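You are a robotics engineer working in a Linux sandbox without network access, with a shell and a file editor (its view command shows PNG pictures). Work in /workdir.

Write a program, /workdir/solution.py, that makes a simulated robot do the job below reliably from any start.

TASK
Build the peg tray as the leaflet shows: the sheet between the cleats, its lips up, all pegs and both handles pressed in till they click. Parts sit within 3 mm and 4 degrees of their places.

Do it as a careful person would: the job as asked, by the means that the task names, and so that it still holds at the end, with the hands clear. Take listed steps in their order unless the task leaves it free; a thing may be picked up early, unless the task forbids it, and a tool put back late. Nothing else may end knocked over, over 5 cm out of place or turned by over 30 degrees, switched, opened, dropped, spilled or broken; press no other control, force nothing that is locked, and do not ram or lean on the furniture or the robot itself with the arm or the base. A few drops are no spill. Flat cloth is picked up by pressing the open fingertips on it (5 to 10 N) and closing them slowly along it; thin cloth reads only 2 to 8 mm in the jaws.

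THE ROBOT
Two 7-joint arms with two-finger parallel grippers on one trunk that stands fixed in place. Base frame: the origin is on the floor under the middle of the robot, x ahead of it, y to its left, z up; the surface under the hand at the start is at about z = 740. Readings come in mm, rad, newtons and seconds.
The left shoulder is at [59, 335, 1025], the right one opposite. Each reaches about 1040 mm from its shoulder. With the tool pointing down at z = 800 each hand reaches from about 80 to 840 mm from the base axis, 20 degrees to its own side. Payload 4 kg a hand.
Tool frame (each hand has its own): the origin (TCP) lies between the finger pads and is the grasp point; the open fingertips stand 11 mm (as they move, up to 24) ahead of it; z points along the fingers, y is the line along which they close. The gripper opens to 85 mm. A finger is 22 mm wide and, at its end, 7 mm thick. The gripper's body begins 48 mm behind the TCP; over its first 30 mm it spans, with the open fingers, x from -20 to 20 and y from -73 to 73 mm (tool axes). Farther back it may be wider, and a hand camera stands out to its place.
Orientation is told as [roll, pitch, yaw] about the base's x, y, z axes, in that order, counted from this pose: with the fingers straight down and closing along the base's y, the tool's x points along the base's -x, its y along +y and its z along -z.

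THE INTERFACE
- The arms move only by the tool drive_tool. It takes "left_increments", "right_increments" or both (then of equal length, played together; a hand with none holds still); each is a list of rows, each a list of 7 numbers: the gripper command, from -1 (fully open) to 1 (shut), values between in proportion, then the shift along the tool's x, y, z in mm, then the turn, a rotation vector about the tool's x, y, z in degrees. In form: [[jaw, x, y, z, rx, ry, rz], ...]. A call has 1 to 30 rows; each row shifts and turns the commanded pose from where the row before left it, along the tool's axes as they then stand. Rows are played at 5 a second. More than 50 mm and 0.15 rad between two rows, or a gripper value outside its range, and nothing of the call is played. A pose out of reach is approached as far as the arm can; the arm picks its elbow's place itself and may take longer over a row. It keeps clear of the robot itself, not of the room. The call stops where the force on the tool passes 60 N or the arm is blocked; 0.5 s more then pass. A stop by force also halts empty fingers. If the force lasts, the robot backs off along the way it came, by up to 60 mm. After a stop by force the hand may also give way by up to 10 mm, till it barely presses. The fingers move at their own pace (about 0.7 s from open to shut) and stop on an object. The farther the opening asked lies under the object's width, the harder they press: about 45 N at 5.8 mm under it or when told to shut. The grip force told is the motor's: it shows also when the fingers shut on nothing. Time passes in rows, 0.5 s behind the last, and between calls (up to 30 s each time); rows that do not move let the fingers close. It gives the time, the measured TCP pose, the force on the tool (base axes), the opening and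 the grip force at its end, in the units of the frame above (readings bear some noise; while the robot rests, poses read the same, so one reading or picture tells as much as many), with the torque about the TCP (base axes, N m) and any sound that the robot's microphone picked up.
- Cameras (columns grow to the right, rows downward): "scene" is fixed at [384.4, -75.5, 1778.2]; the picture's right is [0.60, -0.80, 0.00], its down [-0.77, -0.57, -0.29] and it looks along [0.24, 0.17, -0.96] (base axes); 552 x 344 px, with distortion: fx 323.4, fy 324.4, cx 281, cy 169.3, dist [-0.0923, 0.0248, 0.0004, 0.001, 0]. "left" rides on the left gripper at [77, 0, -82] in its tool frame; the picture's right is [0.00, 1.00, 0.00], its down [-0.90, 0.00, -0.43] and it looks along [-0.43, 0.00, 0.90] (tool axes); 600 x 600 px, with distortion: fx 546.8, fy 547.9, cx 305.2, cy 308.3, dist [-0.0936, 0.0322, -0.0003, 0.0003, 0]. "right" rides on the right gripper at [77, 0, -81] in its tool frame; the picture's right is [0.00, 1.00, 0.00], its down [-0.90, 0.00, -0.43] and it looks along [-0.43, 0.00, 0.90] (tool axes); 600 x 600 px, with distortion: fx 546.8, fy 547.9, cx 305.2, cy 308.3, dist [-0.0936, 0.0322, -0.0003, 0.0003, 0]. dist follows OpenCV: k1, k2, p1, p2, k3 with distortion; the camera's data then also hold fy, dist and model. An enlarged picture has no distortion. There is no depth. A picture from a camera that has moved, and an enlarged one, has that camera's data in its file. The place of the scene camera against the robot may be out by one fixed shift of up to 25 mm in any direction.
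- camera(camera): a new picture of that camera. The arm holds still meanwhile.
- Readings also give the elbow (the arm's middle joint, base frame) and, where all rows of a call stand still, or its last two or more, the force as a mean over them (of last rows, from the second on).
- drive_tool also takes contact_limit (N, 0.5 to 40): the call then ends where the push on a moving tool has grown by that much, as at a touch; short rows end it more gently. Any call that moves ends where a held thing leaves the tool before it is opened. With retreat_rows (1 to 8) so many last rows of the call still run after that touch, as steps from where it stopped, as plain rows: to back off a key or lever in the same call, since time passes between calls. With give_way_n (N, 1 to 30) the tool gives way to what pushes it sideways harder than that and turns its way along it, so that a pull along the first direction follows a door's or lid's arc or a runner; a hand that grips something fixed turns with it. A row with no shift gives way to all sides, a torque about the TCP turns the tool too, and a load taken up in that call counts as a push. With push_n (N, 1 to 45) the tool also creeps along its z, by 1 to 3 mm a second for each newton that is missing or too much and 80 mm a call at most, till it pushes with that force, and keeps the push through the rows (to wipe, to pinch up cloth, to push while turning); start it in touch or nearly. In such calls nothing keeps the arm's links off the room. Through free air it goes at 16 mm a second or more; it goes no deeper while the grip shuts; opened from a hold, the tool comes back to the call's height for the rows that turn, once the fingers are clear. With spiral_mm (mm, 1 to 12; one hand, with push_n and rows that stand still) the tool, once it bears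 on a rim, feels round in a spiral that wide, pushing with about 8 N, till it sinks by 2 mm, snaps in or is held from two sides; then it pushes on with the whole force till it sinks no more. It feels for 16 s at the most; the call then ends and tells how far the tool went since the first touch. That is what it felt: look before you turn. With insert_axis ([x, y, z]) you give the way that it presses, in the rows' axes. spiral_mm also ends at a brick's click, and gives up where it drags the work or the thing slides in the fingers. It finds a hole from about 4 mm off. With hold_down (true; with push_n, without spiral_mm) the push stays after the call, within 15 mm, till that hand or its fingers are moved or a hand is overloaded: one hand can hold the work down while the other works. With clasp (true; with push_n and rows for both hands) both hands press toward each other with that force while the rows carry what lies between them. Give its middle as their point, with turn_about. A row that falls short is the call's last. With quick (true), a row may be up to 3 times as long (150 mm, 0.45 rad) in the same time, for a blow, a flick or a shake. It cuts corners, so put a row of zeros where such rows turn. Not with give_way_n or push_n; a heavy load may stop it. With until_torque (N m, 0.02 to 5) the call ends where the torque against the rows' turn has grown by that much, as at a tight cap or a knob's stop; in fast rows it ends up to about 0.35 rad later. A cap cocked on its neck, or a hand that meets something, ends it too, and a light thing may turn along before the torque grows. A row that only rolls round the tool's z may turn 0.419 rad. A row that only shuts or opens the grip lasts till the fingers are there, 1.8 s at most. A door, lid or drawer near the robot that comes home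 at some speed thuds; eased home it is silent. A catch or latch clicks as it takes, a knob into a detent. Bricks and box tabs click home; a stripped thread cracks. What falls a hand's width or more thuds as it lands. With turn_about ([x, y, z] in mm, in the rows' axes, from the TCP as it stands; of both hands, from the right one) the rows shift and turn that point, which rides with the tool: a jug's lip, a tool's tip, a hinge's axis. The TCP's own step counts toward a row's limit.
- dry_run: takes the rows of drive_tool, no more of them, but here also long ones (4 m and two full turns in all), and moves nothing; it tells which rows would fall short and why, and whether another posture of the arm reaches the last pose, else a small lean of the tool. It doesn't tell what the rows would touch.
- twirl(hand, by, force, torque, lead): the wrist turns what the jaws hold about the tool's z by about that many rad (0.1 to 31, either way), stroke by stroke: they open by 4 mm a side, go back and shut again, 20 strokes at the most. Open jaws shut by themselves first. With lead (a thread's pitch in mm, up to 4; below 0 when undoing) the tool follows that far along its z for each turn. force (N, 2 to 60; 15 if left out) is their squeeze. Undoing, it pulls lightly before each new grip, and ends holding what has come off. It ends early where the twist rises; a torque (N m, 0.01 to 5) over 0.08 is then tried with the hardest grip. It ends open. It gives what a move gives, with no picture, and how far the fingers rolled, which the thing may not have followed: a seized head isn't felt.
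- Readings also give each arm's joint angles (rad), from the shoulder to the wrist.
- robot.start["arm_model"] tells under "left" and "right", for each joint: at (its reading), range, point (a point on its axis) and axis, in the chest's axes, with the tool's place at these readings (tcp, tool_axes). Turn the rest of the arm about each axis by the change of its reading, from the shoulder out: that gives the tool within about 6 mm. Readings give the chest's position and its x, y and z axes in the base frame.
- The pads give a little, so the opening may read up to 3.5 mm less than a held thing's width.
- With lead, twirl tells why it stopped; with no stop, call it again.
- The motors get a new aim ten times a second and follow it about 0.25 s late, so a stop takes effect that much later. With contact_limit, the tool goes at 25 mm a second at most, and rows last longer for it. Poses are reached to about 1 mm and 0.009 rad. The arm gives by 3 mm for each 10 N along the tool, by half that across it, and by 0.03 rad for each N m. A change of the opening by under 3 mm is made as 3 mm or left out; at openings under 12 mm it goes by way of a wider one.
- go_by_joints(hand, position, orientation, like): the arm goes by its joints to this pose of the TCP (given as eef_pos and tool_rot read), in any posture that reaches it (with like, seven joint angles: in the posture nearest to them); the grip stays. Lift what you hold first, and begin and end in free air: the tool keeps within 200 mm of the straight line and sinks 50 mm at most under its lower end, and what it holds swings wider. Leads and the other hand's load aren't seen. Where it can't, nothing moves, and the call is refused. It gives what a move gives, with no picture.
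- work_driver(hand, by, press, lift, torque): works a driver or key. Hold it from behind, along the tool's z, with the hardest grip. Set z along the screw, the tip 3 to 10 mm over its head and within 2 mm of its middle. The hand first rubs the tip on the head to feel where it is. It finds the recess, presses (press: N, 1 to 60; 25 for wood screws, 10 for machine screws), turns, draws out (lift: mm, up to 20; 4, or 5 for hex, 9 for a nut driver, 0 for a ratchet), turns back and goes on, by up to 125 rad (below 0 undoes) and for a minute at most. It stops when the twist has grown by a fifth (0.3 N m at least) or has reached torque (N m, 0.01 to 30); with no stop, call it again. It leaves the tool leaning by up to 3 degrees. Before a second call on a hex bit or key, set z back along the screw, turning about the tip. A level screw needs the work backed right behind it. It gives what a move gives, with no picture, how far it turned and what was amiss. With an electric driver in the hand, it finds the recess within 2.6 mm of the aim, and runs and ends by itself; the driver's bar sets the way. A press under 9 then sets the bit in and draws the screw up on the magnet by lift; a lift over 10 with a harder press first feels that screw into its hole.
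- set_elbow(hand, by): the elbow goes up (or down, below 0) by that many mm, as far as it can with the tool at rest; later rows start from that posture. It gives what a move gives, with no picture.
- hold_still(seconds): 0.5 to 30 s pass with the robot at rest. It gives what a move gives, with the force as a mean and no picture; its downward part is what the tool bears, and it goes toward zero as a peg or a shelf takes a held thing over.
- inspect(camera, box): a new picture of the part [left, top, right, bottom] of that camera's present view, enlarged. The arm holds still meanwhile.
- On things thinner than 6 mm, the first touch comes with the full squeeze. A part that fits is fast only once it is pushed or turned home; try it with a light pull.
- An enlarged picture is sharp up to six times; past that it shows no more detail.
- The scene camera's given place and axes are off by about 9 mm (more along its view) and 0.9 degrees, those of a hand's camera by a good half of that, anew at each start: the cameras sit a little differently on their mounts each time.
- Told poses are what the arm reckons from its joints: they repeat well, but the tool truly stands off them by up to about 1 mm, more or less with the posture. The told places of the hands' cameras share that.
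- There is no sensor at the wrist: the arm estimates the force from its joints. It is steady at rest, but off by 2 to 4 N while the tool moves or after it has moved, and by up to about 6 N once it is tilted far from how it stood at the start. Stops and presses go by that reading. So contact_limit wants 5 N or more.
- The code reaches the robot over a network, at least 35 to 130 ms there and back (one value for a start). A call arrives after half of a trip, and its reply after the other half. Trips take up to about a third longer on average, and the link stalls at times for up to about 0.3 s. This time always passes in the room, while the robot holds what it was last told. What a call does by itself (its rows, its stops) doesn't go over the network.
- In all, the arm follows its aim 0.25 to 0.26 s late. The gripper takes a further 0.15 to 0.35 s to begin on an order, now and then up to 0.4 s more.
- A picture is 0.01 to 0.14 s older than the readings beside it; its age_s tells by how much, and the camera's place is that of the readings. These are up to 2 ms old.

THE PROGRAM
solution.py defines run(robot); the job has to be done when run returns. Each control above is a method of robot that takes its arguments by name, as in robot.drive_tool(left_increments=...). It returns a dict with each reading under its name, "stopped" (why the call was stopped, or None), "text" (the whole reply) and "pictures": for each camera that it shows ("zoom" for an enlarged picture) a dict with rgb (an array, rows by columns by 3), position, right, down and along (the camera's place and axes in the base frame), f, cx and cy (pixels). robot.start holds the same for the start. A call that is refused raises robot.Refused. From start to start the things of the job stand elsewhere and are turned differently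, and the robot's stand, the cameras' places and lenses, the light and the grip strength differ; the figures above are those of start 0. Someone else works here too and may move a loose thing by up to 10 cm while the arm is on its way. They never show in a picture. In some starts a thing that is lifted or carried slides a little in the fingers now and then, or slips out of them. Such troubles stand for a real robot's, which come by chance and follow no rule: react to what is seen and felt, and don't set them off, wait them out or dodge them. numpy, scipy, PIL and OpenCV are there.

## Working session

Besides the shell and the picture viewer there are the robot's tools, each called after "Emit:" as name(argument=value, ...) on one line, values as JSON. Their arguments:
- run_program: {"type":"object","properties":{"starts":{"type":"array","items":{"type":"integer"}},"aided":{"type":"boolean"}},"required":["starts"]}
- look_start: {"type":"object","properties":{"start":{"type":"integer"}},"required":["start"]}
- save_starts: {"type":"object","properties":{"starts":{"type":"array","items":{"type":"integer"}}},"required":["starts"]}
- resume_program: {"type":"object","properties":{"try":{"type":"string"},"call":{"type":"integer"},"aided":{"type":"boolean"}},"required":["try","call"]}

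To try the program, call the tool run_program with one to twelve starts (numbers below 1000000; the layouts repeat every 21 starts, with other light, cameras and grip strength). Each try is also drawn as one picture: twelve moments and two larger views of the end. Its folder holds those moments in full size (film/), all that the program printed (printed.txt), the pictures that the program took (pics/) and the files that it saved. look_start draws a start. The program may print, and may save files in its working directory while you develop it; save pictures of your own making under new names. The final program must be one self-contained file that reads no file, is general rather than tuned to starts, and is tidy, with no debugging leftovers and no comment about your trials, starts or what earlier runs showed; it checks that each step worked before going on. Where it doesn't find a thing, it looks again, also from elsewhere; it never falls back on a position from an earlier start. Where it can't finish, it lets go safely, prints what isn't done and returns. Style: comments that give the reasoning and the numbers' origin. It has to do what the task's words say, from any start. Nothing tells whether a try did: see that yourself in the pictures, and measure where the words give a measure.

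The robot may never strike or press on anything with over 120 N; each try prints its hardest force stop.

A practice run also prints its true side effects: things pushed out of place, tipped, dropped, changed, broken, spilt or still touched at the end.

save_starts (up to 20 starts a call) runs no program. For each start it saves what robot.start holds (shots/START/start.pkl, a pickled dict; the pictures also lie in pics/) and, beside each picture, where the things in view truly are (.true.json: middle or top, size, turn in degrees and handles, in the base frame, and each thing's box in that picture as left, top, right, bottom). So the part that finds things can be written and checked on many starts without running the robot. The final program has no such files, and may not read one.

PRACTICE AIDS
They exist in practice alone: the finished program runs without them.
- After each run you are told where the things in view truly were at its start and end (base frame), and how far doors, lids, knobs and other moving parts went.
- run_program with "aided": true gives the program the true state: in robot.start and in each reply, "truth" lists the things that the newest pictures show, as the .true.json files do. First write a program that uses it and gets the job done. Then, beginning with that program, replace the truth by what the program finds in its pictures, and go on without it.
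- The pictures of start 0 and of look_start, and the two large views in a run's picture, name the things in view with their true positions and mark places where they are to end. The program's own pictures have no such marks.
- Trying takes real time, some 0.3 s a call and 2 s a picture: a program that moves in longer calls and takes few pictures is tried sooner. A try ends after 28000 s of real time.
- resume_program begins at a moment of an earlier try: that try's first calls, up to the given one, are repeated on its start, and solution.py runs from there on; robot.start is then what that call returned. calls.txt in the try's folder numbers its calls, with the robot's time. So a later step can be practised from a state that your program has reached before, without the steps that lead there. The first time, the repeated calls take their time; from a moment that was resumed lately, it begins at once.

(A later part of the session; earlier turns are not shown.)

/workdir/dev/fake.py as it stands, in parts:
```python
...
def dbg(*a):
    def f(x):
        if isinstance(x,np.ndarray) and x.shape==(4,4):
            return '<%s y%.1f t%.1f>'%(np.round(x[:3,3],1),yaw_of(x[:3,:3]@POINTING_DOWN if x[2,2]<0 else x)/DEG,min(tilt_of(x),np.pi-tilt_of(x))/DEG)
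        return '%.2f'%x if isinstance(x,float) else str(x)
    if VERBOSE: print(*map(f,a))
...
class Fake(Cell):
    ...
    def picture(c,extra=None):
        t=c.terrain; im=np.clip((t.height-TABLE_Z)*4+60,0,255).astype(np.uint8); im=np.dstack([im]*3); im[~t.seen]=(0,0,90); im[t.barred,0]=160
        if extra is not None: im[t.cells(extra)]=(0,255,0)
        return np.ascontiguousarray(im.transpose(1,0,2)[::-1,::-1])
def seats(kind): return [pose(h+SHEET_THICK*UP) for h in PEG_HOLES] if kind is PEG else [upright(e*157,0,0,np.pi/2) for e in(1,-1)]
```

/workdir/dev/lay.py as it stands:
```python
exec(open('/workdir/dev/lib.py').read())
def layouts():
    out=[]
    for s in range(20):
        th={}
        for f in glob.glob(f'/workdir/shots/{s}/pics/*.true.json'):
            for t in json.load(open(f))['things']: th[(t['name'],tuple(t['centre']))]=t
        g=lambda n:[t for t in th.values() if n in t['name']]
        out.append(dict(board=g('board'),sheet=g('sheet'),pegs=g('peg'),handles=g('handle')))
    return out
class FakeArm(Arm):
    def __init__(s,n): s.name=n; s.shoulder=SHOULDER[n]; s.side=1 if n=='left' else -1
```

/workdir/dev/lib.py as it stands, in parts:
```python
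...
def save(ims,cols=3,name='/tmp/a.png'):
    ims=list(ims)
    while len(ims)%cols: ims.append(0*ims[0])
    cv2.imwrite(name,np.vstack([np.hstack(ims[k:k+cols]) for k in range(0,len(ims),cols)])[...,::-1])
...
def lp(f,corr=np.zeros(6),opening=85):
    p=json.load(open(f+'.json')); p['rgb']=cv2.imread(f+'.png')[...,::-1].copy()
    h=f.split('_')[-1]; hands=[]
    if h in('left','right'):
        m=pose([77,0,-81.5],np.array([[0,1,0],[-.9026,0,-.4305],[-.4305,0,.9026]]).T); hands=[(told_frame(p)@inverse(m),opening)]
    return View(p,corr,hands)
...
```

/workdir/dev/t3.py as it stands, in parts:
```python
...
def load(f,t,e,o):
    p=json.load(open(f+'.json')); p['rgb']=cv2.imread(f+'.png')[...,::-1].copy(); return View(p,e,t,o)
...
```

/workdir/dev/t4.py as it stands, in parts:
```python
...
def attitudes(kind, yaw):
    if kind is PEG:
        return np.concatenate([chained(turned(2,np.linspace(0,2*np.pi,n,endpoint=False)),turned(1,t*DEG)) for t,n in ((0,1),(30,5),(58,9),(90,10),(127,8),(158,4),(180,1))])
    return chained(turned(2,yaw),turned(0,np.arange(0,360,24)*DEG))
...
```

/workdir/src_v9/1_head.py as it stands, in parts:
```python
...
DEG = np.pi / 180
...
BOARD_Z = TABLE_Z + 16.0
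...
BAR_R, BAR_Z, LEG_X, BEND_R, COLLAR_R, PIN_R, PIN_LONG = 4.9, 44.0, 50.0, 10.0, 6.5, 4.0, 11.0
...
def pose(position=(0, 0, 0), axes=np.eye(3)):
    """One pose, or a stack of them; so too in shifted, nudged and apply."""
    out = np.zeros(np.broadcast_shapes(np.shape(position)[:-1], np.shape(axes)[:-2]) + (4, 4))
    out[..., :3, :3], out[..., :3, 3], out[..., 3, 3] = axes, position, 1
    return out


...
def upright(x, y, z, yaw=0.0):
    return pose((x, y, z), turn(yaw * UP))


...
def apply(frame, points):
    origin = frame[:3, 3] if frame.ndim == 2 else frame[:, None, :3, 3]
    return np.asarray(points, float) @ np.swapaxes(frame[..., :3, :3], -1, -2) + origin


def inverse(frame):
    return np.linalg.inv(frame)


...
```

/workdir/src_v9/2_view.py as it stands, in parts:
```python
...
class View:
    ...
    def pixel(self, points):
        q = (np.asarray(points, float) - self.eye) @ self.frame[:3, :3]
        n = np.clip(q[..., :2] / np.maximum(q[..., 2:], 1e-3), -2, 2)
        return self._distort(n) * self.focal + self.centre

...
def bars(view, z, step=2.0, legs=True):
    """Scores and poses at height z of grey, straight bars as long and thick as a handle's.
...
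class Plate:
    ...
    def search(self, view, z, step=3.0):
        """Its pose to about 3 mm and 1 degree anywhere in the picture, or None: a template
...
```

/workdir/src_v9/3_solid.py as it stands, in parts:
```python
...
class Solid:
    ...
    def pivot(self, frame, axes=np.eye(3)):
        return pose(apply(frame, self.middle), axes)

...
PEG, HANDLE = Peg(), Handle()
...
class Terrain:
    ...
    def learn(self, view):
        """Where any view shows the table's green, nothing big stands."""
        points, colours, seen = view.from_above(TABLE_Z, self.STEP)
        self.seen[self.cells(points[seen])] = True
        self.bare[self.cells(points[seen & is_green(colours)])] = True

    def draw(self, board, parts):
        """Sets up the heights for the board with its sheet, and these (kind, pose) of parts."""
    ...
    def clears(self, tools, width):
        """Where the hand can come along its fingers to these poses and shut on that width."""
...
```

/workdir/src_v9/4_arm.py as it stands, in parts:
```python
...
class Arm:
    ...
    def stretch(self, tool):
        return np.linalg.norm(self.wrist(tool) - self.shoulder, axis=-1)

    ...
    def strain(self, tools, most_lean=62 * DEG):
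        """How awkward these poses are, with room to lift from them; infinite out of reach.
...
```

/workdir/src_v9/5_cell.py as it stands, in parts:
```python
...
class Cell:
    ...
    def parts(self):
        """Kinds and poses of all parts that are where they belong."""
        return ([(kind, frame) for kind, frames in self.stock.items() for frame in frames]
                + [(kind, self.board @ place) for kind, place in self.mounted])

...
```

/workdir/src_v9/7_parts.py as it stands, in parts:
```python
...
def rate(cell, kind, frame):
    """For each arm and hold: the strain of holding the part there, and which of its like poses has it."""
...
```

Emit:
resume_program(try="053_start105", call=334)

```text
start 105: the program ran to its end; ended at 593 s after 0 calls; force stops 0; side effects: pt handle0 is still touched; picture: runs/055_start105/film.png
truly, at the start (base frame, mm): tray board middle [682.0, 187.0, 750.0], turned -110.0 degrees; facing sheet middle [685.0, 534.0, 749.0], turned 174.0 degrees; locating peg middle [555.0, -52.0, 761.0], turned -90.0 degrees; locating peg middle [555.0, -100.0, 761.0], turned -90.0 degrees; locating peg middle [555.0, -148.0, 761.0], turned -90.0 degrees; locating peg middle [605.0, -52.0, 761.0], turned -90.0 degrees; locating peg middle [605.0, -100.0, 761.0], turned -90.0 degrees; locating peg middle [605.0, -148.0, 761.0], turned -90.0 degrees; carrying handle middle [740.0, -65.0, 775.0], turned -90.0 degrees; carrying handle middle [740.0, -135.0, 775.0], turned -90.0 degrees
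truly, at the end (base frame, mm): tray board middle [682.0, 186.0, 750.0], turned -110.0 degrees; facing sheet middle [683.0, 186.0, 765.0], turned -110.0 degrees; locating peg middle [602.0, 110.0, 762.0], turned -70.0 degrees; locating peg middle [636.0, 203.0, 761.0], turned -60.0 degrees; locating peg middle [671.0, 297.0, 761.0], turned -48.0 degrees; locating peg middle [694.0, 76.0, 762.0], turned -71.0 degrees; locating peg middle [728.0, 169.0, 761.0], turned -60.0 degrees; locating peg middle [763.0, 263.0, 761.0], turned -60.0 degrees; carrying handle middle [739.0, 333.0, 800.0], turned -111.0 degrees; carrying handle middle [740.0, -135.0, 775.0], turned -90.0 degrees; leaflet middle [993.0, 166.0, 873.0], turned -100.0 degrees
time_s: 592.6
left_eef_pos: [733.5, 335.5, 835.2]
left_tool_rot: [0.11, 0.314, 2.812]
left_contact_force: [0.8, -1.3, 0.4]
left_moment: [0.05, 0.19, 0.16]
left_opening: 9.4
left_grasp_force: 37.8
left_joint angles: [-0.429, 1.009, -0.696, 1.194, 0.469, 0.848, 0.155]
left_elbow: [378.9, 483.9, 1251.9]
right_eef_pos: [585.9, 267.6, 907.9]
right_tool_rot: [-0.365, -0.293, 0.955]
right_contact_force: [0.6, 0.2, -1.2]
right_moment: [0.0, -0.1, -0.04]
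right_opening: 85.0
right_grasp_force: 0.0
right_joint angles: [-2.171, -1.213, -3.046, 0.316, 0.283, 1.333, 3.063]
right_elbow: [267.9, 6.0, 1172.2]
right hand out of reach, approached as far as the arm can: row 20 (row 20: joint 3, 7 at its end (1 is at the shoulder); short by 1.0 mm and 0.052 rad)
right joints allow a turn about the tool's z of: [6.109, 0.0]
chest position: [-0.0, 0.1, 1024.7]
chest axes: [[1.0, 0.0, 0.0], [0.0, 1.0, 0.0], [0.0, 0.0, 1.0]]
```

Emit:
resume_program(try="053_start105", call=336)

```text
start 105: the program ran to its end; ended at 601 s after 0 calls; force stops 0; side effects: pt handle0 is still touched; picture: runs/056_start105/film.png
truly, at the start (base frame, mm): tray board middle [682.0, 187.0, 750.0], turned -110.0 degrees; facing sheet middle [685.0, 534.0, 749.0], turned 174.0 degrees; locating peg middle [555.0, -52.0, 761.0], turned -90.0 degrees; locating peg middle [555.0, -100.0, 761.0], turned -90.0 degrees; locating peg middle [555.0, -148.0, 761.0], turned -90.0 degrees; locating peg middle [605.0, -52.0, 761.0], turned -90.0 degrees; locating peg middle [605.0, -100.0, 761.0], turned -90.0 degrees; locating peg middle [605.0, -148.0, 761.0], turned -90.0 degrees; carrying handle middle [740.0, -65.0, 775.0], turned -90.0 degrees; carrying handle middle [740.0, -135.0, 775.0], turned -90.0 degrees
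truly, at the end (base frame, mm): tray board middle [682.0, 186.0, 750.0], turned -110.0 degrees; facing sheet middle [683.0, 186.0, 765.0], turned -110.0 degrees; locating peg middle [602.0, 110.0, 762.0], turned -70.0 degrees; locating peg middle [636.0, 203.0, 761.0], turned -60.0 degrees; locating peg middle [671.0, 297.0, 761.0], turned -48.0 degrees; locating peg middle [728.0, 169.0, 761.0], turned -60.0 degrees; locating peg middle [763.0, 263.0, 761.0], turned -60.0 degrees; carrying handle middle [741.0, 96.0, 815.0], turned -99.0 degrees; carrying handle middle [740.0, -135.0, 775.0], turned -90.0 degrees; leaflet middle [993.0, 166.0, 873.0], turned -100.0 degrees
time_s: 600.6
left_eef_pos: [735.5, 97.1, 850.1]
left_tool_rot: [0.105, 0.311, 3.023]
left_contact_force: [1.0, -0.6, 0.5]
left_moment: [0.0, 0.27, 0.1]
left_opening: 9.4
left_grasp_force: 37.8
left_joint angles: [-0.131, 1.299, -1.398, 1.084, 1.407, 1.26, -0.819]
left_elbow: [458.9, 392.9, 1143.9]
left hand out of reach, approached as far as the arm can: row 20 (row 20: the arm would meet the other arm; short by 6.0 mm and 0.0 rad)
right_eef_pos: [585.2, 267.7, 907.2]
right_tool_rot: [-0.365, -0.293, 0.955]
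right_contact_force: [1.0, 0.1, -1.7]
right_moment: [-0.08, -0.15, 0.06]
right_opening: 85.0
right_grasp_force: 0.0
right_joint angles: [-2.169, -1.211, -3.044, 0.321, 0.281, 1.33, 3.061]
right_elbow: [266.9, 6.0, 1172.2]
left joints allow a turn about the tool's z of: [0.524, 0.0]
chest position: [-0.0, 0.1, 1024.7]
chest axes: [[1.0, 0.0, 0.0], [0.0, 1.0, 0.0], [0.0, 0.0, 1.0]]
```

```bash
cd /workdir; cp dev/final_v2.py solution.py
```

```text
(no output)
```

```bash
cd /workdir; cat src/6_sheet.py; cat dev/fake.py; cat dev/cov2.py; cat dev/sub.py
```

```text
# ---------------------------------------------------------------- the sheet

def lip_grip(side, flip, lean):
    """The tool in the sheet's frame, gripping the middle of a lip as low as it can: the
    sheet's weight pries at the jaws, and the lip's 18 mm are all the lever that they have."""
    axes = turn([0, lean, 0]) @ turn(flip * UP) @ POINTING_DOWN
    tip = np.array([0, side * LIP_Y, SHEET_THICK + 0.5 + 11 * abs(np.sin(lean))])
    return pose(tip - FINGERTIP * axes[:, 2], axes)


def lookout(cell, eye, holder):
    """The pose from which the eye sees most holes past the hand that lays the sheet, and how many
    are still hidden. Leaning far back, it leaves the other arm room."""
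    holes, holder = apply(cell.board, PEG_HOLES), shifted(holder, 7 * UP)
    tools = [eye.viewpoint(cell.board[:3, 3], 450, 65 * DEG, aside=aside) for aside in steps(0, 45, 15)]
    counts = [hidden((tool @ eye.mount)[:3, 3], holes, holder, SHEET_THICK, 9).sum() for tool in tools]
    return tools[np.argmin(counts)], min(counts)


def plan_sheet(cell, sheet):
    """The arm, its place on the sheet, and the sheet's half turn on the board: the grip
    that leans and turns least and hides least from the other hand's camera."""
    plans = []
    for arm, side, flip, half, lean in itertools.product(
            (cell.left, cell.right), (-1, 1), (0, np.pi), (0, np.pi), steps(-30, 30, 5)):
        hold = lip_grip(side, flip, lean)
        pick, place = sheet @ hold, cell.board @ upright(0, 0, 0, half) @ hold
        if arm.reaches(shifted(pick, 50 * UP), shifted(place, 50 * UP)):
            to_eye = unit(cell.other(arm).shoulder - cell.board[:3, 3])
            in_sight = to_eye @ ((place - cell.board)[:3, 3] / LIP_Y + place[:3, 0])
            # The fit needs three of the six holes, and one to spare.
            lacking = max(lookout(cell, cell.other(arm), place)[1] - 2, 0)
            cost = abs(lean) + 0.1 * abs(arm.twist(pick) - arm.twist(place)) + 0.15 * in_sight + 0.3 * lacking
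            plans.append((cost, arm, hold, half))
    if not plans:
        raise Setback("the sheet is out of reach")
    return min(plans, key=lambda plan: plan[0])[1:]


def measure_sheet(view, guess, reach, least=4):
    """The pose of the sheet's underside from its holes, which are seen on its top; or None."""
    top = SHEET.measure(view, nudged(guess, [0, 0, SHEET_THICK, 0, 0, 0]), reach, LOOSE, least)[0]
    if top is not None and reach > 3:
        top = SHEET.measure(view, top, 2, LOOSE, least)[0]
    return None if top is None else nudged(top, [0, 0, -SHEET_THICK, 0, 0, 0])


def find_sheet(cell, expected):
    """The sheet's pose, and the view that shows it."""
    top, view = cell.find_plate(cell.left, SHEET, TABLE_Z + 10, expected)
    sheet = nudged(top, [0, 0, -SHEET_THICK, 0, 0, 0])
    if sheet[2, 3] < TABLE_Z + 3:       # it lies on the table, whose height is surer than the fit's
        flat = SHEET.measure(view, upright(*top[:2, 3], TABLE_Z + SHEET_THICK, yaw_of(top)))[0]
        sheet = sheet if flat is None else shifted(flat, -SHEET_THICK * UP)
    return sheet, view


def is_laid(view, sheet, board):
    """Between the cleats the sheet has 1 mm of play; on one, its middle is 2 mm too high."""
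    board = BOARD_ENDS.measure(view, board, 6, NEARLY_FLAT, 3)[0]
    if board is None or sheet is None:
        return False
    off = inverse(board) @ nearest_turn(sheet, board)
    corners = grid((-1, 1), (-1, 1)) * [*SHEET_HALF, 0]
    dbg("is_laid", off, abs(apply(off, corners) - corners)[:, :2].max())
    return abs(apply(off, corners) - corners)[:, :2].max() < 1.9 and off[2, 3] < 1.3


def take_sheet(arm, sheet, hold):
    """Grips the lip; gives the sheet's pose in the tool."""
    pick = sheet @ hold
    arm.travel(shifted(pick, 60 * UP), opening=25)
    if not SHEET.sightings(arm.look(), nudged(sheet, [0, 0, SHEET_THICK, 0, 0, 0]), 3):
        raise Setback("the sheet isn't where it was")
    # The fingers straddle the 18 mm lip, feel for the sheet's face, and shut 1 mm over it.
    arm.settle(shifted(pick, 24 * UP))
    if not arm.feel(shifted(arm.aim, -20 * UP), 6):
        arm.feel(shifted(arm.aim, -12 * UP), 6, 1.5)
    show(arm, "felt"); dbg("depth", (arm.tool - pick)[:3, 3])
    if arm.tool[2, 3] > pick[2, 3] + 5:
        raise Setback("the fingers came down on the lip")
    arm.drive([shifted(arm.tool, UP)] * 2)
    arm.grasp(SHEET_THICK - 1.2, SHEET_THICK + 1.2)
    return inverse(arm.tool) @ sheet


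def lift_sheet(arm, grip):
    """Lifts till the far edge is 20 mm over the cleats; tells by how much. A weak or slipping grip
    lets it hang by up to 25 degrees, which pries the jaws open. The harder they press, the less of the
    lip can be left in them for that; so the droop is about 1 mm for each mm of prying and N of grip."""
    def height():
        return TABLE_Z + min(45 + (arm.opening - SHEET_THICK) * arm.reading("grasp_force"), 140)

    low, lift = arm.aim, 0
    while lift < (wanted := height() - (low @ grip)[2, 3]):
        lift = wanted + 10
        arm.go(arm.above(low, low[2, 3] + lift), step=10)
        show(arm, "lifted %.0f %.1f" % (lift, arm.reading("grasp_force")))
    return lift


def carry_sheet(arm, grip, point, *yaws):
    """Takes the sheet over that point and turns it there. The jaws are read after each 40 mm,
    for an edge that has sunk would shove the board away."""
    lift_sheet(arm, grip)
    z, lift = (arm.aim @ grip)[2, 3], 0
    poses = arm.path([upright(*point[:2], z, yaw) @ inverse(grip) for yaw in yaws], 13, grip)
    for first in range(0, len(poses), 3):
        arm.play([arm.above(at, at[2, 3] + lift) for at in poses[first:first + 3]])
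        lift += lift_sheet(arm, grip)


def lower_sheet(arm, eye, grip, board, half):
    """Steers the sheet over the cleats by the other hand's pictures, and sets it down.
    The droop is left alone: the far edge lands first, and the sheet levels as the lip follows."""
    lip = pose(apply(inverse(grip), FINGERTIP * UP))
    arm.go(board @ upright(0, 0, 12, half) @ inverse(grip), step=10, grip=grip)     # the cleats are 4 mm high
    for _ in range(6):
        view = eye.look()
        followed = BOARD_ENDS.measure(view, board, 4)[0]
        if followed is not None and gap(followed, board)[0] > 0.8:
            board = followed
        goal, seen = board @ upright(0, 0, 0, half), measure_sheet(view, arm.tool @ grip, 12, 3)
        if seen is None:
            dbg("UNSEEN")
            break
        droop = Rotation.from_matrix((inverse(goal) @ seen)[:3, :3]).as_rotvec()[0]
        level = seen @ lip @ pose(axes=turn([-droop, 0, 0])) @ inverse(lip)
        off = inverse(goal) @ level
        dbg("sheet in board", len(SHEET.sightings(view, nudged(seen, [0, 0, 2, 0, 0, 0]), 2)), off, "droop", droop / DEG, "slid", inverse(arm.tool @ grip) @ level, "board", None if followed is None else inverse(board) @ followed)
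        # Half of its 1 mm of play is allowed for the shift, and half for the turn at its ends.
        if off[2, 3] < 10 and abs(off[:2, 3]).max() < 0.45 and abs(yaw_of(off)) < 0.2 * DEG:
            break
        grip = inverse(arm.tool) @ level
        arm.go(shifted(goal, 7 * UP) @ inverse(level) @ arm.aim, step=8, grip=grip)
    arm.feel(shifted(arm.aim, -16 * UP), 6, 1.5)
    arm.release(8)
    arm.go(shifted(arm.aim, 60 * UP), step=15)


def lay_sheet(cell):
    """Finds the sheet wherever it lies now, lays it between the cleats and measures that it is there."""
    with contextlib.suppress(Setback):      # a sheet that has slipped may hide too much of it
        cell.find_board(cell.left)
    if cell.sheet_place is None:
        cell.sheet_place = cell.board[:3, 3] + [0, 350, 0]      # the search begins beside the board
    sheet, view = find_sheet(cell, cell.sheet_place)
    if is_laid(view, sheet, cell.board):
        return
    arm, hold, half = plan_sheet(cell, sheet)
    eye = cell.other(arm)
    dbg("sheet", sheet, "plan", arm.name, hold, half)

    def sight(plate):
        eye.travel(lookout(cell, eye, cell.board @ upright(0, 0, 0, half) @ hold)[0], opening=85)
        board = plate.measure(eye.look(), cell.board, 6, NEARLY_FLAT, 3)[0]
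        if board is None:
            raise Setback("the board isn't where it was")
        return board

    # The eye learns the board's place before the sheet hides it; one that has just missed hides all but the ends.
    nearly_there = gap(nearest_turn(sheet, cell.board), cell.board)[0] < 15
    board = sight(BOARD_ENDS) if nearly_there else None
    grip = take_sheet(arm, sheet, hold)
    if not nearly_there:
        # It is turned near the table's front edge, where its corners clear the leaflet.
        x, y = cell.board[:2, 3]
        cell.sheet_place = np.array([np.clip(x - 80, 580, 640), y + arm.side * 340, TABLE_Z])
        carry_sheet(arm, grip, cell.sheet_place, yaw_of(sheet), yaw_of(cell.board) + half)
        board = sight(BOARD)
    carry_sheet(arm, grip, board[:3, 3], yaw_of(board) + half)
    cell.sheet_place = board[:3, 3]
    lower_sheet(arm, eye, grip, board, half)
    view = cell.find_board(cell.left)
    if not is_laid(view, measure_sheet(view, cell.board, 6), cell.board):
        raise Setback("the sheet doesn't lie between the cleats")
exec(open('/workdir/dev/lay.py').read())
import re
FakeArm.could=lambda s,*a: True
def dbg(*a):
    def f(x):
        if isinstance(x,np.ndarray) and x.shape==(4,4):
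            return '<%s y%.1f t%.1f>'%(np.round(x[:3,3],1),yaw_of(x[:3,:3]@POINTING_DOWN if x[2,2]<0 else x)/DEG,min(tilt_of(x),np.pi-tilt_of(x))/DEG)
        return '%.2f'%x if isinstance(x,float) else str(x)
    if VERBOSE: print(*map(f,a))
VERBOSE=True
class Fake(Cell):
    def __init__(c,run):
        d='/workdir/runs/'+run; board,lm,rm,le,re_=pickle.load(open(d+'/state.pkl','rb'))
        c.arms=c.left,c.right=FakeArm('left'),FakeArm('right'); c.board=board; c.terrain=Terrain(); c.mounted=[]
        for a in c.arms: a.cell=c
        L=[l for l in open(d+'/log.txt') if l.startswith('found')][0]
        F=[upright(*map(float,m[0].split()),float(m[1])*DEG) for m in re.findall(r'<\[([^\]]*)\] y(\S+)',L)]
        c.stock={PEG:F[:6],HANDLE:F[6:]}
        first=[int(l.split()[2]) for l in open(d+'/log.txt') if l.startswith('PART')][0]
        for f in sorted(glob.glob(d+'/pics/*.json')):
            h=f[:-5].split('_')[-1]; n=int(os.path.basename(f).split('_')[0])
            if h in('left','right') and n>=first-8:
                p=json.load(open(f))
                if p['along'][2]<-0.97 and p['position'][2]>1120: c.terrain.learn(lp(f[:-5],le if h=='left' else re_))
        for kind,frames in c.stock.items(): c.terrain.stands[c.terrain.under(apply(np.array(frames),kind.points).reshape(-1,3),36)]=kind.stand_z
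        c.stands_place=np.mean(F,0)[:3,3]
        c.terrain.draw(c.board,c.parts())
    def picture(c,extra=None):
        t=c.terrain; im=np.clip((t.height-TABLE_Z)*4+60,0,255).astype(np.uint8); im=np.dstack([im]*3); im[~t.seen]=(0,0,90); im[t.barred,0]=160
        if extra is not None: im[t.cells(extra)]=(0,255,0)
        return np.ascontiguousarray(im.transpose(1,0,2)[::-1,::-1])
def seats(kind): return [pose(h+SHEET_THICK*UP) for h in PEG_HOLES] if kind is PEG else [upright(e*157,0,0,np.pi/2) for e in(1,-1)]
exec(open('/workdir/dev/fake.py').read())
VERBOSE=False
rng=np.random.default_rng(int(sys.argv[1])); kind=PEG; res=[]; ims=[]
for run in (('031_start3','031_start9'),('031_start10','031_start6'))[int(sys.argv[1])]:
    c=Fake(run); c.stock[PEG]=c.stock[PEG][2:]; c.mounted=[(PEG,seats(PEG)[0])]; t=c.terrain; t.draw(c.board,c.parts()); bad=[]
    n=0
    while n<70:
        p=np.r_[rng.uniform(500,800),rng.uniform(-150,300),0]; z=t.height[t.cells(p)]
        if z not in (740,758) or z==758 and t.stands[t.cells(p)] : continue
        tilt=rng.choice([90,58,127,158,180],p=[.55,.1,.1,.15,.1])
        f=kind.lying_on(pose(p)@turned(2,rng.uniform(0,7))@turned(1,tilt*DEG),z+0.0)
        def hit(f): P=apply(f,kind.points); return (P[:,2]<t.height[t.cells(P)]-0.6).any()
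        if hit(f): continue
        d=turn(rng.uniform(0,7)*UP)[:,0]
        for k in range(80):
            if hit(shifted(f,d)): break
            f=shifted(f,d)
        else: continue
        if t.height[t.cells(f[:3,3])]!=z: continue
        n+=1; r=rate(c,kind,f)[0]; ok=np.isfinite(r).any(); res.append((tilt,z,ok,np.isfinite(r[:,kind.true]).any()))
        if not ok: bad.append(apply(f,kind.points))
    ims.append(cv2.resize(c.picture(np.concatenate(bad) if bad else None)[130:360,300:650],None,fx=2,fy=2,interpolation=0))
res=np.array(res,float)
for tl in np.unique(res[:,0]):
    for z in (740,758):
        m=(res[:,0]==tl)&(res[:,1]==z); print(tl,z,m.sum(),res[m,2:].sum(0))
save(ims,2,'/tmp/c%s.png'%sys.argv[1])
def sub(p,*pairs):
    p='/workdir/src/'+p; s=open(p).read()
    for a,b in pairs:
        assert s.count(a)==1,(p,a,s.count(a)); s=s.replace(a,b)
    open(p,'w').write(s)
def between(p,a,b,new):
    p='/workdir/src/'+p; s=open(p).read(); i=s.index(a); j=len(s) if b is None else s.index(b,i)
    open(p,'w').write(s[:i]+new+s[j:])
```

```bash
cd /workdir; export OMP_NUM_THREADS=1; cat > /tmp/t.py <<'E'
exec(open('/workdir/dev/fake.py').read())
board,lm,rm,le,re_=pickle.load(open('runs/054_start105/state.pkl','rb'))
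c=Fake('054_start105')
for n in ('398_right','401_right','405_left','407_left','409_left'): c.terrain.learn(lp('runs/053_start105/pics/'+n, le if 'left' in n else re_))
c.stock={PEG:[],HANDLE:c.stock[HANDLE][1:]}; c.mounted=[(PEG,s) for s in seats(PEG)]; c.terrain.draw(c.board,c.parts())
views=[lp('runs/053_start105/pics/%d_zoom'%n,le) for n in (411,415,417)]
best=None
for yaw in (-118,62):
    hint=upright(735,50,762,yaw*DEG); kind=HANDLE
    for spread in (kind.astray,0.4*kind.astray):
        frame,mark=kind.search(views,hint@kind.attitudes@pose(-kind.middle),hint[:3,:3],spread); hint=kind.pivot(frame,hint[:3,:3])
    print(fmt(frame),mark)
    if best is None or mark>best[1]: best=frame,mark
frame=best[0]; pickle.dump(frame,open('/tmp/h105.pkl','wb'))
ims=[draw(v,[(HANDLE,frame,False)]) for v in views]
ims.append(cv2.resize(c.picture(apply(frame,HANDLE.points))[90:290,380:580],(600,600),interpolation=0))
save(ims,2)
r=rate(c,HANDLE,frame)[0]; print(np.isfinite(r).sum(1), len(HANDLE.holds))
tools=(frame@HANDLE.twins)[:,None]@HANDLE.holds; tools=tools.reshape(-1,4,4); tools=tools[tools[:,2,2]<-0.4]
cl=c.terrain.clears(tools,2*BAR_R); print(len(tools),cl.sum(),[np.isfinite(a.strain(tools[cl])).sum() for a in c.arms],[np.isfinite(a.strain(tools)).sum() for a in c.arms])
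for t in tools[cl][:20]: dbg(t, c.left.stretch(t), c.right.stretch(t))
E
python3 /tmp/t.py
```

```text
[720.81  79.58 793.08] yaw -151.1 tilt 141.6 0.3797167556769063
[725.85  88.32 793.37] yaw 33.3 tilt 143.5 0.4087228990290176
[214 374] 22844
14198 809 [np.int64(214), np.int64(374)] [np.int64(4018), np.int64(3246)]
<[701.6  24.2 795.4] y86.3 t56.6> 669.51 493.16
<[700.4  25.2 797.5] y84.2 t52.4> 644.46 496.42
<[701.3  25.9 796.6] y84.2 t52.4> 644.63 497.57
<[700.5  21.4 795.5] y82.1 t48.3> 625.15 503.88
<[700.2  27.1 798.7] y82.1 t48.3> 620.86 506.13
<[701.1  27.7 797.7] y82.1 t48.3> 621.14 507.21
<[700.1  23.2 797. ] y80.1 t44.6> 602.99 517.58
<[701.   23.7 796. ] y80.1 t44.6> 603.37 518.57
<[699.8  25.2 798.4] y78.1 t41.4> 583.02 535.72
<[700.7  25.5 797.3] y78.1 t41.4> 583.50 536.60
<[699.3  24.  795. ] y81.2 t60.2> 649.06 477.54
<[700.2  24.8 794.3] y81.2 t60.2> 649.21 478.81
<[699.   25.8 796.4] y78.9 t55.8> 624.67 483.07
<[700.   26.4 795.7] y78.9 t55.8> 624.93 484.30
<[698.9  22.1 794.3] y76.7 t51.7> 606.08 491.59
<[699.   27.7 797.7] y76.7 t51.7> 602.00 494.11
<[699.9  28.2 796.8] y76.7 t51.7> 602.36 495.27
<[698.6  23.9 795.9] y74.6 t47.9> 585.12 506.78
<[699.5  24.3 794.9] y74.6 t47.9> 585.59 507.85
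<[698.4  25.8 797.3] y72.5 t44.4> 566.72 526.53
```

View /tmp/a.png

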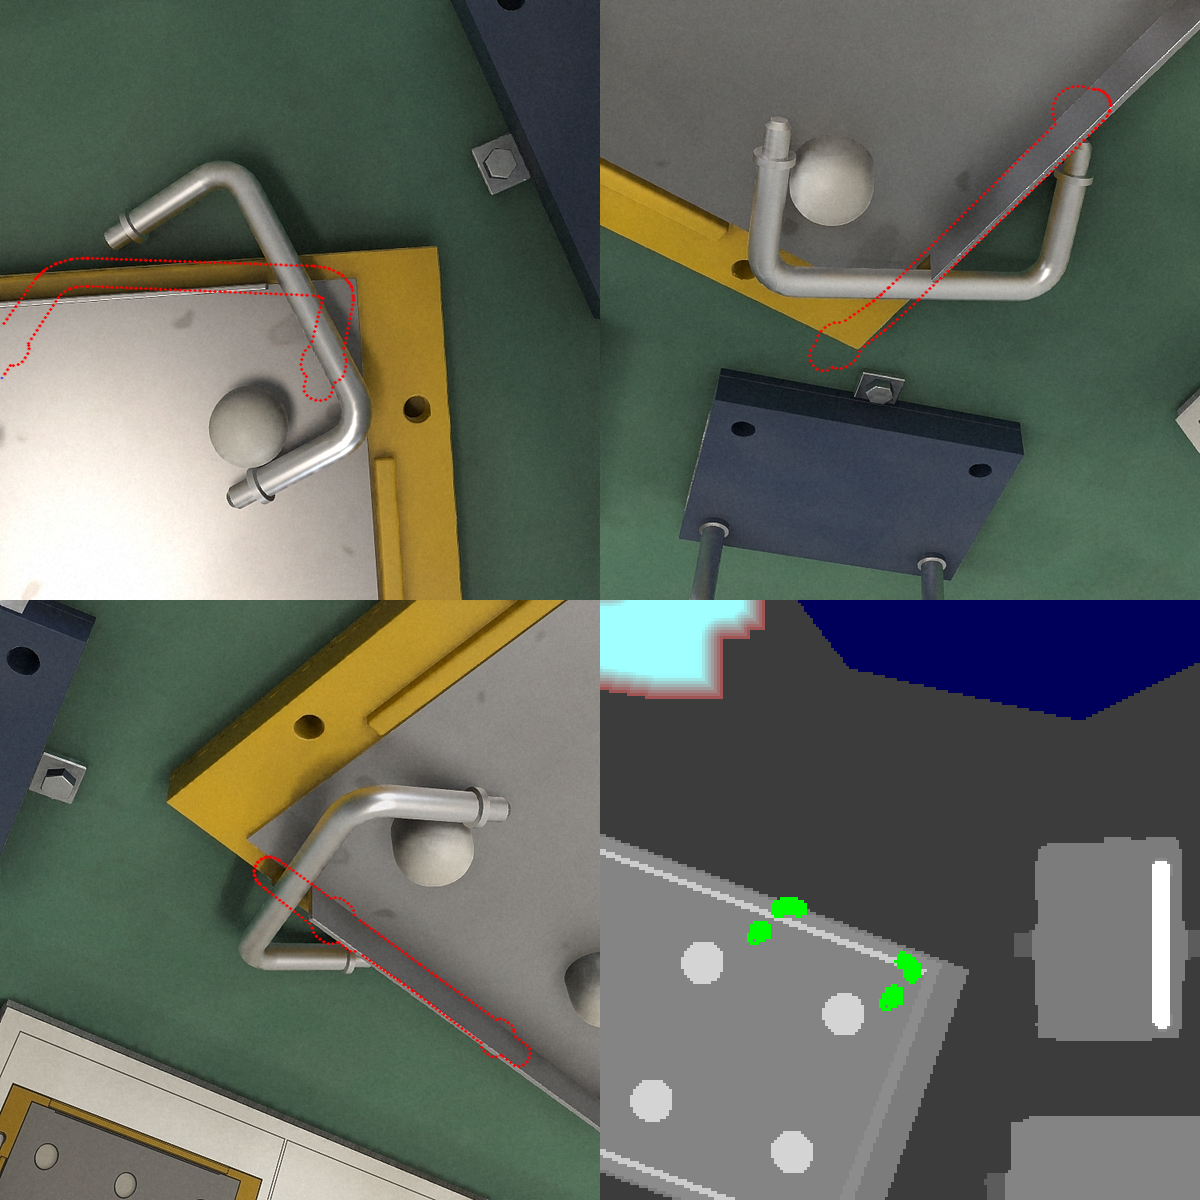

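```bash
cd /workdir; export OMP_NUM_THREADS=1; python3 - <<'E'
s=open('/tmp/t.py').read()
s=s.replace("""for yaw in (-118,62):
    hint=upright(735,50,762,yaw*DEG); kind=HANDLE""","""top=lp('runs/053_start105/pics/409_left',le)
H=[h for _,h in bars(top,BOARD_Z+15) if np.linalg.norm(h[:2,3]-[730,55])<30]
for hint in H[:2]:
    print('hint',fmt(hint)); kind=HANDLE""")
open('/tmp/t.py','w').write(s)
E
python3 /tmp/t.py
```

```text
hint [725.17  42.45 771.  ] yaw 6.0 tilt 0.0
[722.82  83.61 755.03] yaw -4.4 tilt 74.4 0.6949286940163462
[0 0] 22844
15020 132 [np.int64(0), np.int64(0)] [np.int64(4868), np.int64(3680)]
<[786.3  65.1 769.9] y86.1 t33.5> 939.79 979.83
<[784.8  64.6 771.8] y83.5 t32.8> 936.46 909.66
<[784.9  67.  771.8] y85.0 t30.2> 928.51 926.01
<[784.3  62.9 770.9] y86.5 t28.4> 921.55 939.06
<[784.8  69.3 771.5] y86.5 t28.4> 919.93 942.07
<[784.4  65.2 771. ] y88.0 t27.8> 912.53 954.76
<[783.7  65.2 769.8] y88.0 t27.8> 911.87 954.16
<[784.6  71.6 771. ] y88.0 t27.8> 910.81 957.68
<[784.4  67.4 770.9] y89.5 t28.3> 903.02 969.90
<[782.5  60.  772.1] y83.8 t37.5> 930.86 856.06
<[782.7  62.3 772.6] y85.0 t32.9> 922.14 870.67
<[782.2  62.9 771.4] y85.0 t32.9> 921.44 870.39
<[782.8  64.6 772.8] y86.2 t28.9> 912.84 885.66
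<[782.3  65.1 771.6] y86.2 t28.9> 912.18 885.32
<[782.2  60.7 771.4] y87.4 t25.5> 904.90 897.96
<[782.8  67.  772.8] y87.4 t25.5> 903.06 900.83
<[782.3  67.3 771.5] y87.4 t25.5> 902.43 900.44
<[782.4  62.9 771.8] y88.6 t23.1> 894.79 913.16
<[781.9  63.1 770.5] y88.6 t23.1> 894.19 912.71
<[782.7  69.4 772.5] y88.6 t23.1> 892.88 916.02
```

View /tmp/a.png

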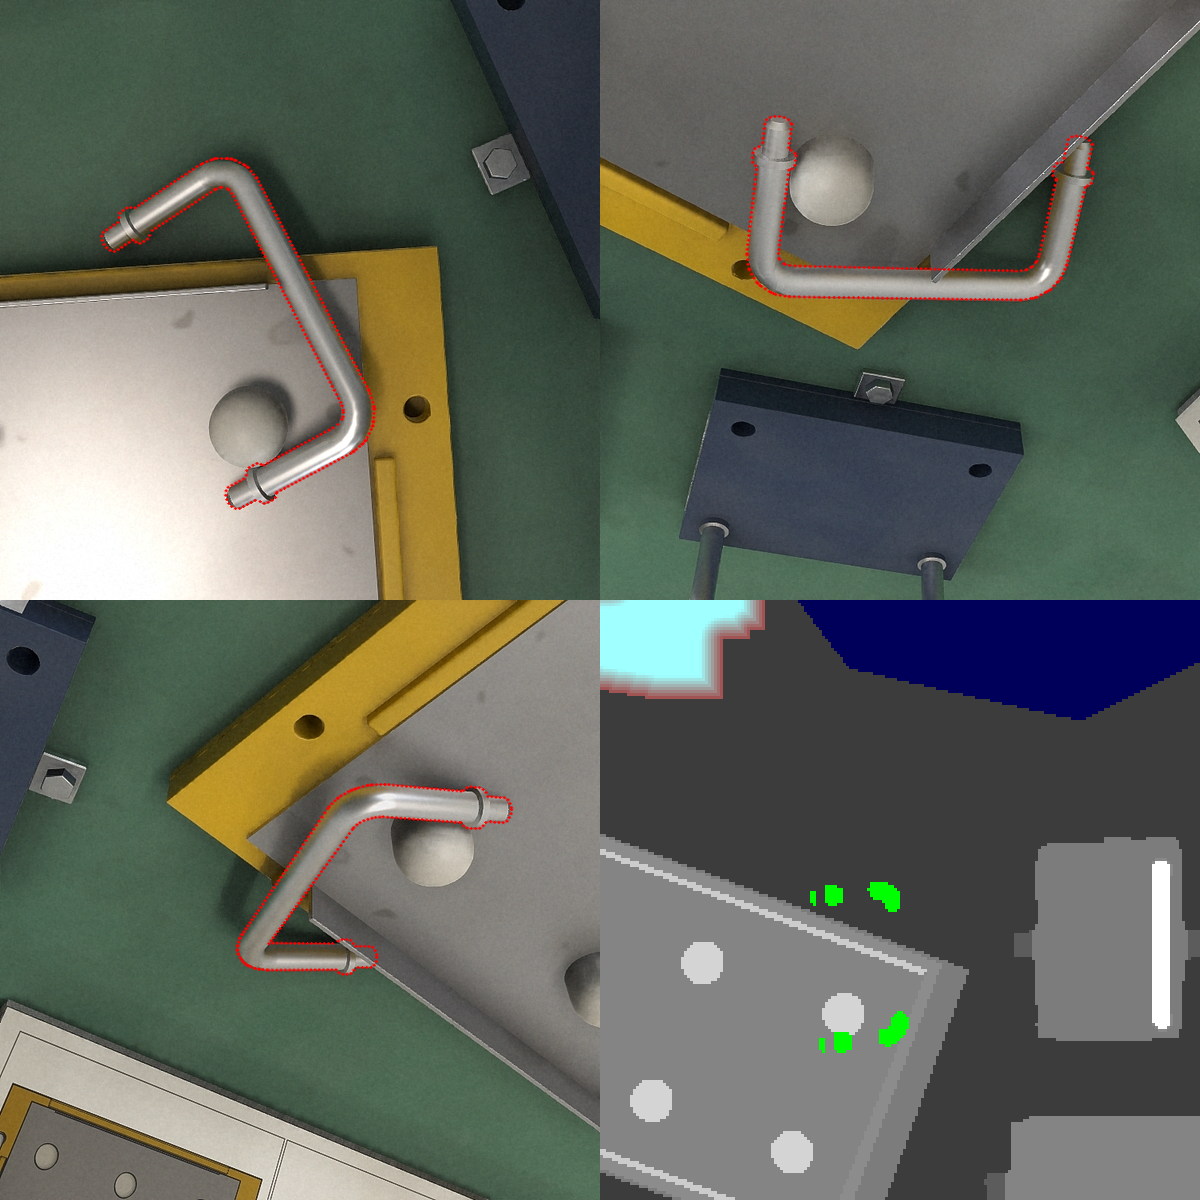

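```bash
cd /workdir; export OMP_NUM_THREADS=1; cat > /tmp/t2.py <<'E'
exec(open('/workdir/dev/lib.py').read())
board,lm,rm,le,re_=pickle.load(open('runs/054_start105/state.pkl','rb'))
views=[lp('runs/053_start105/pics/%d_zoom'%n,le) for n in (411,415,417)]
px=[(267,288),(332,280),(310,318)]
r=least_squares(lambda p: np.concatenate([v.pixel(p)-q for v,q in zip(views,px)]),[720,50,770.])
print(r.x,r.fun,apply(inverse(board),r.x))
E
python3 /tmp/t2.py; cp -r src src_v10
```

```text
[732.43  50.65 773.36] [-0.85 -1.26 -0.86  0.73  0.83 -0.75] [-110.28  -95.34   17.36]
```

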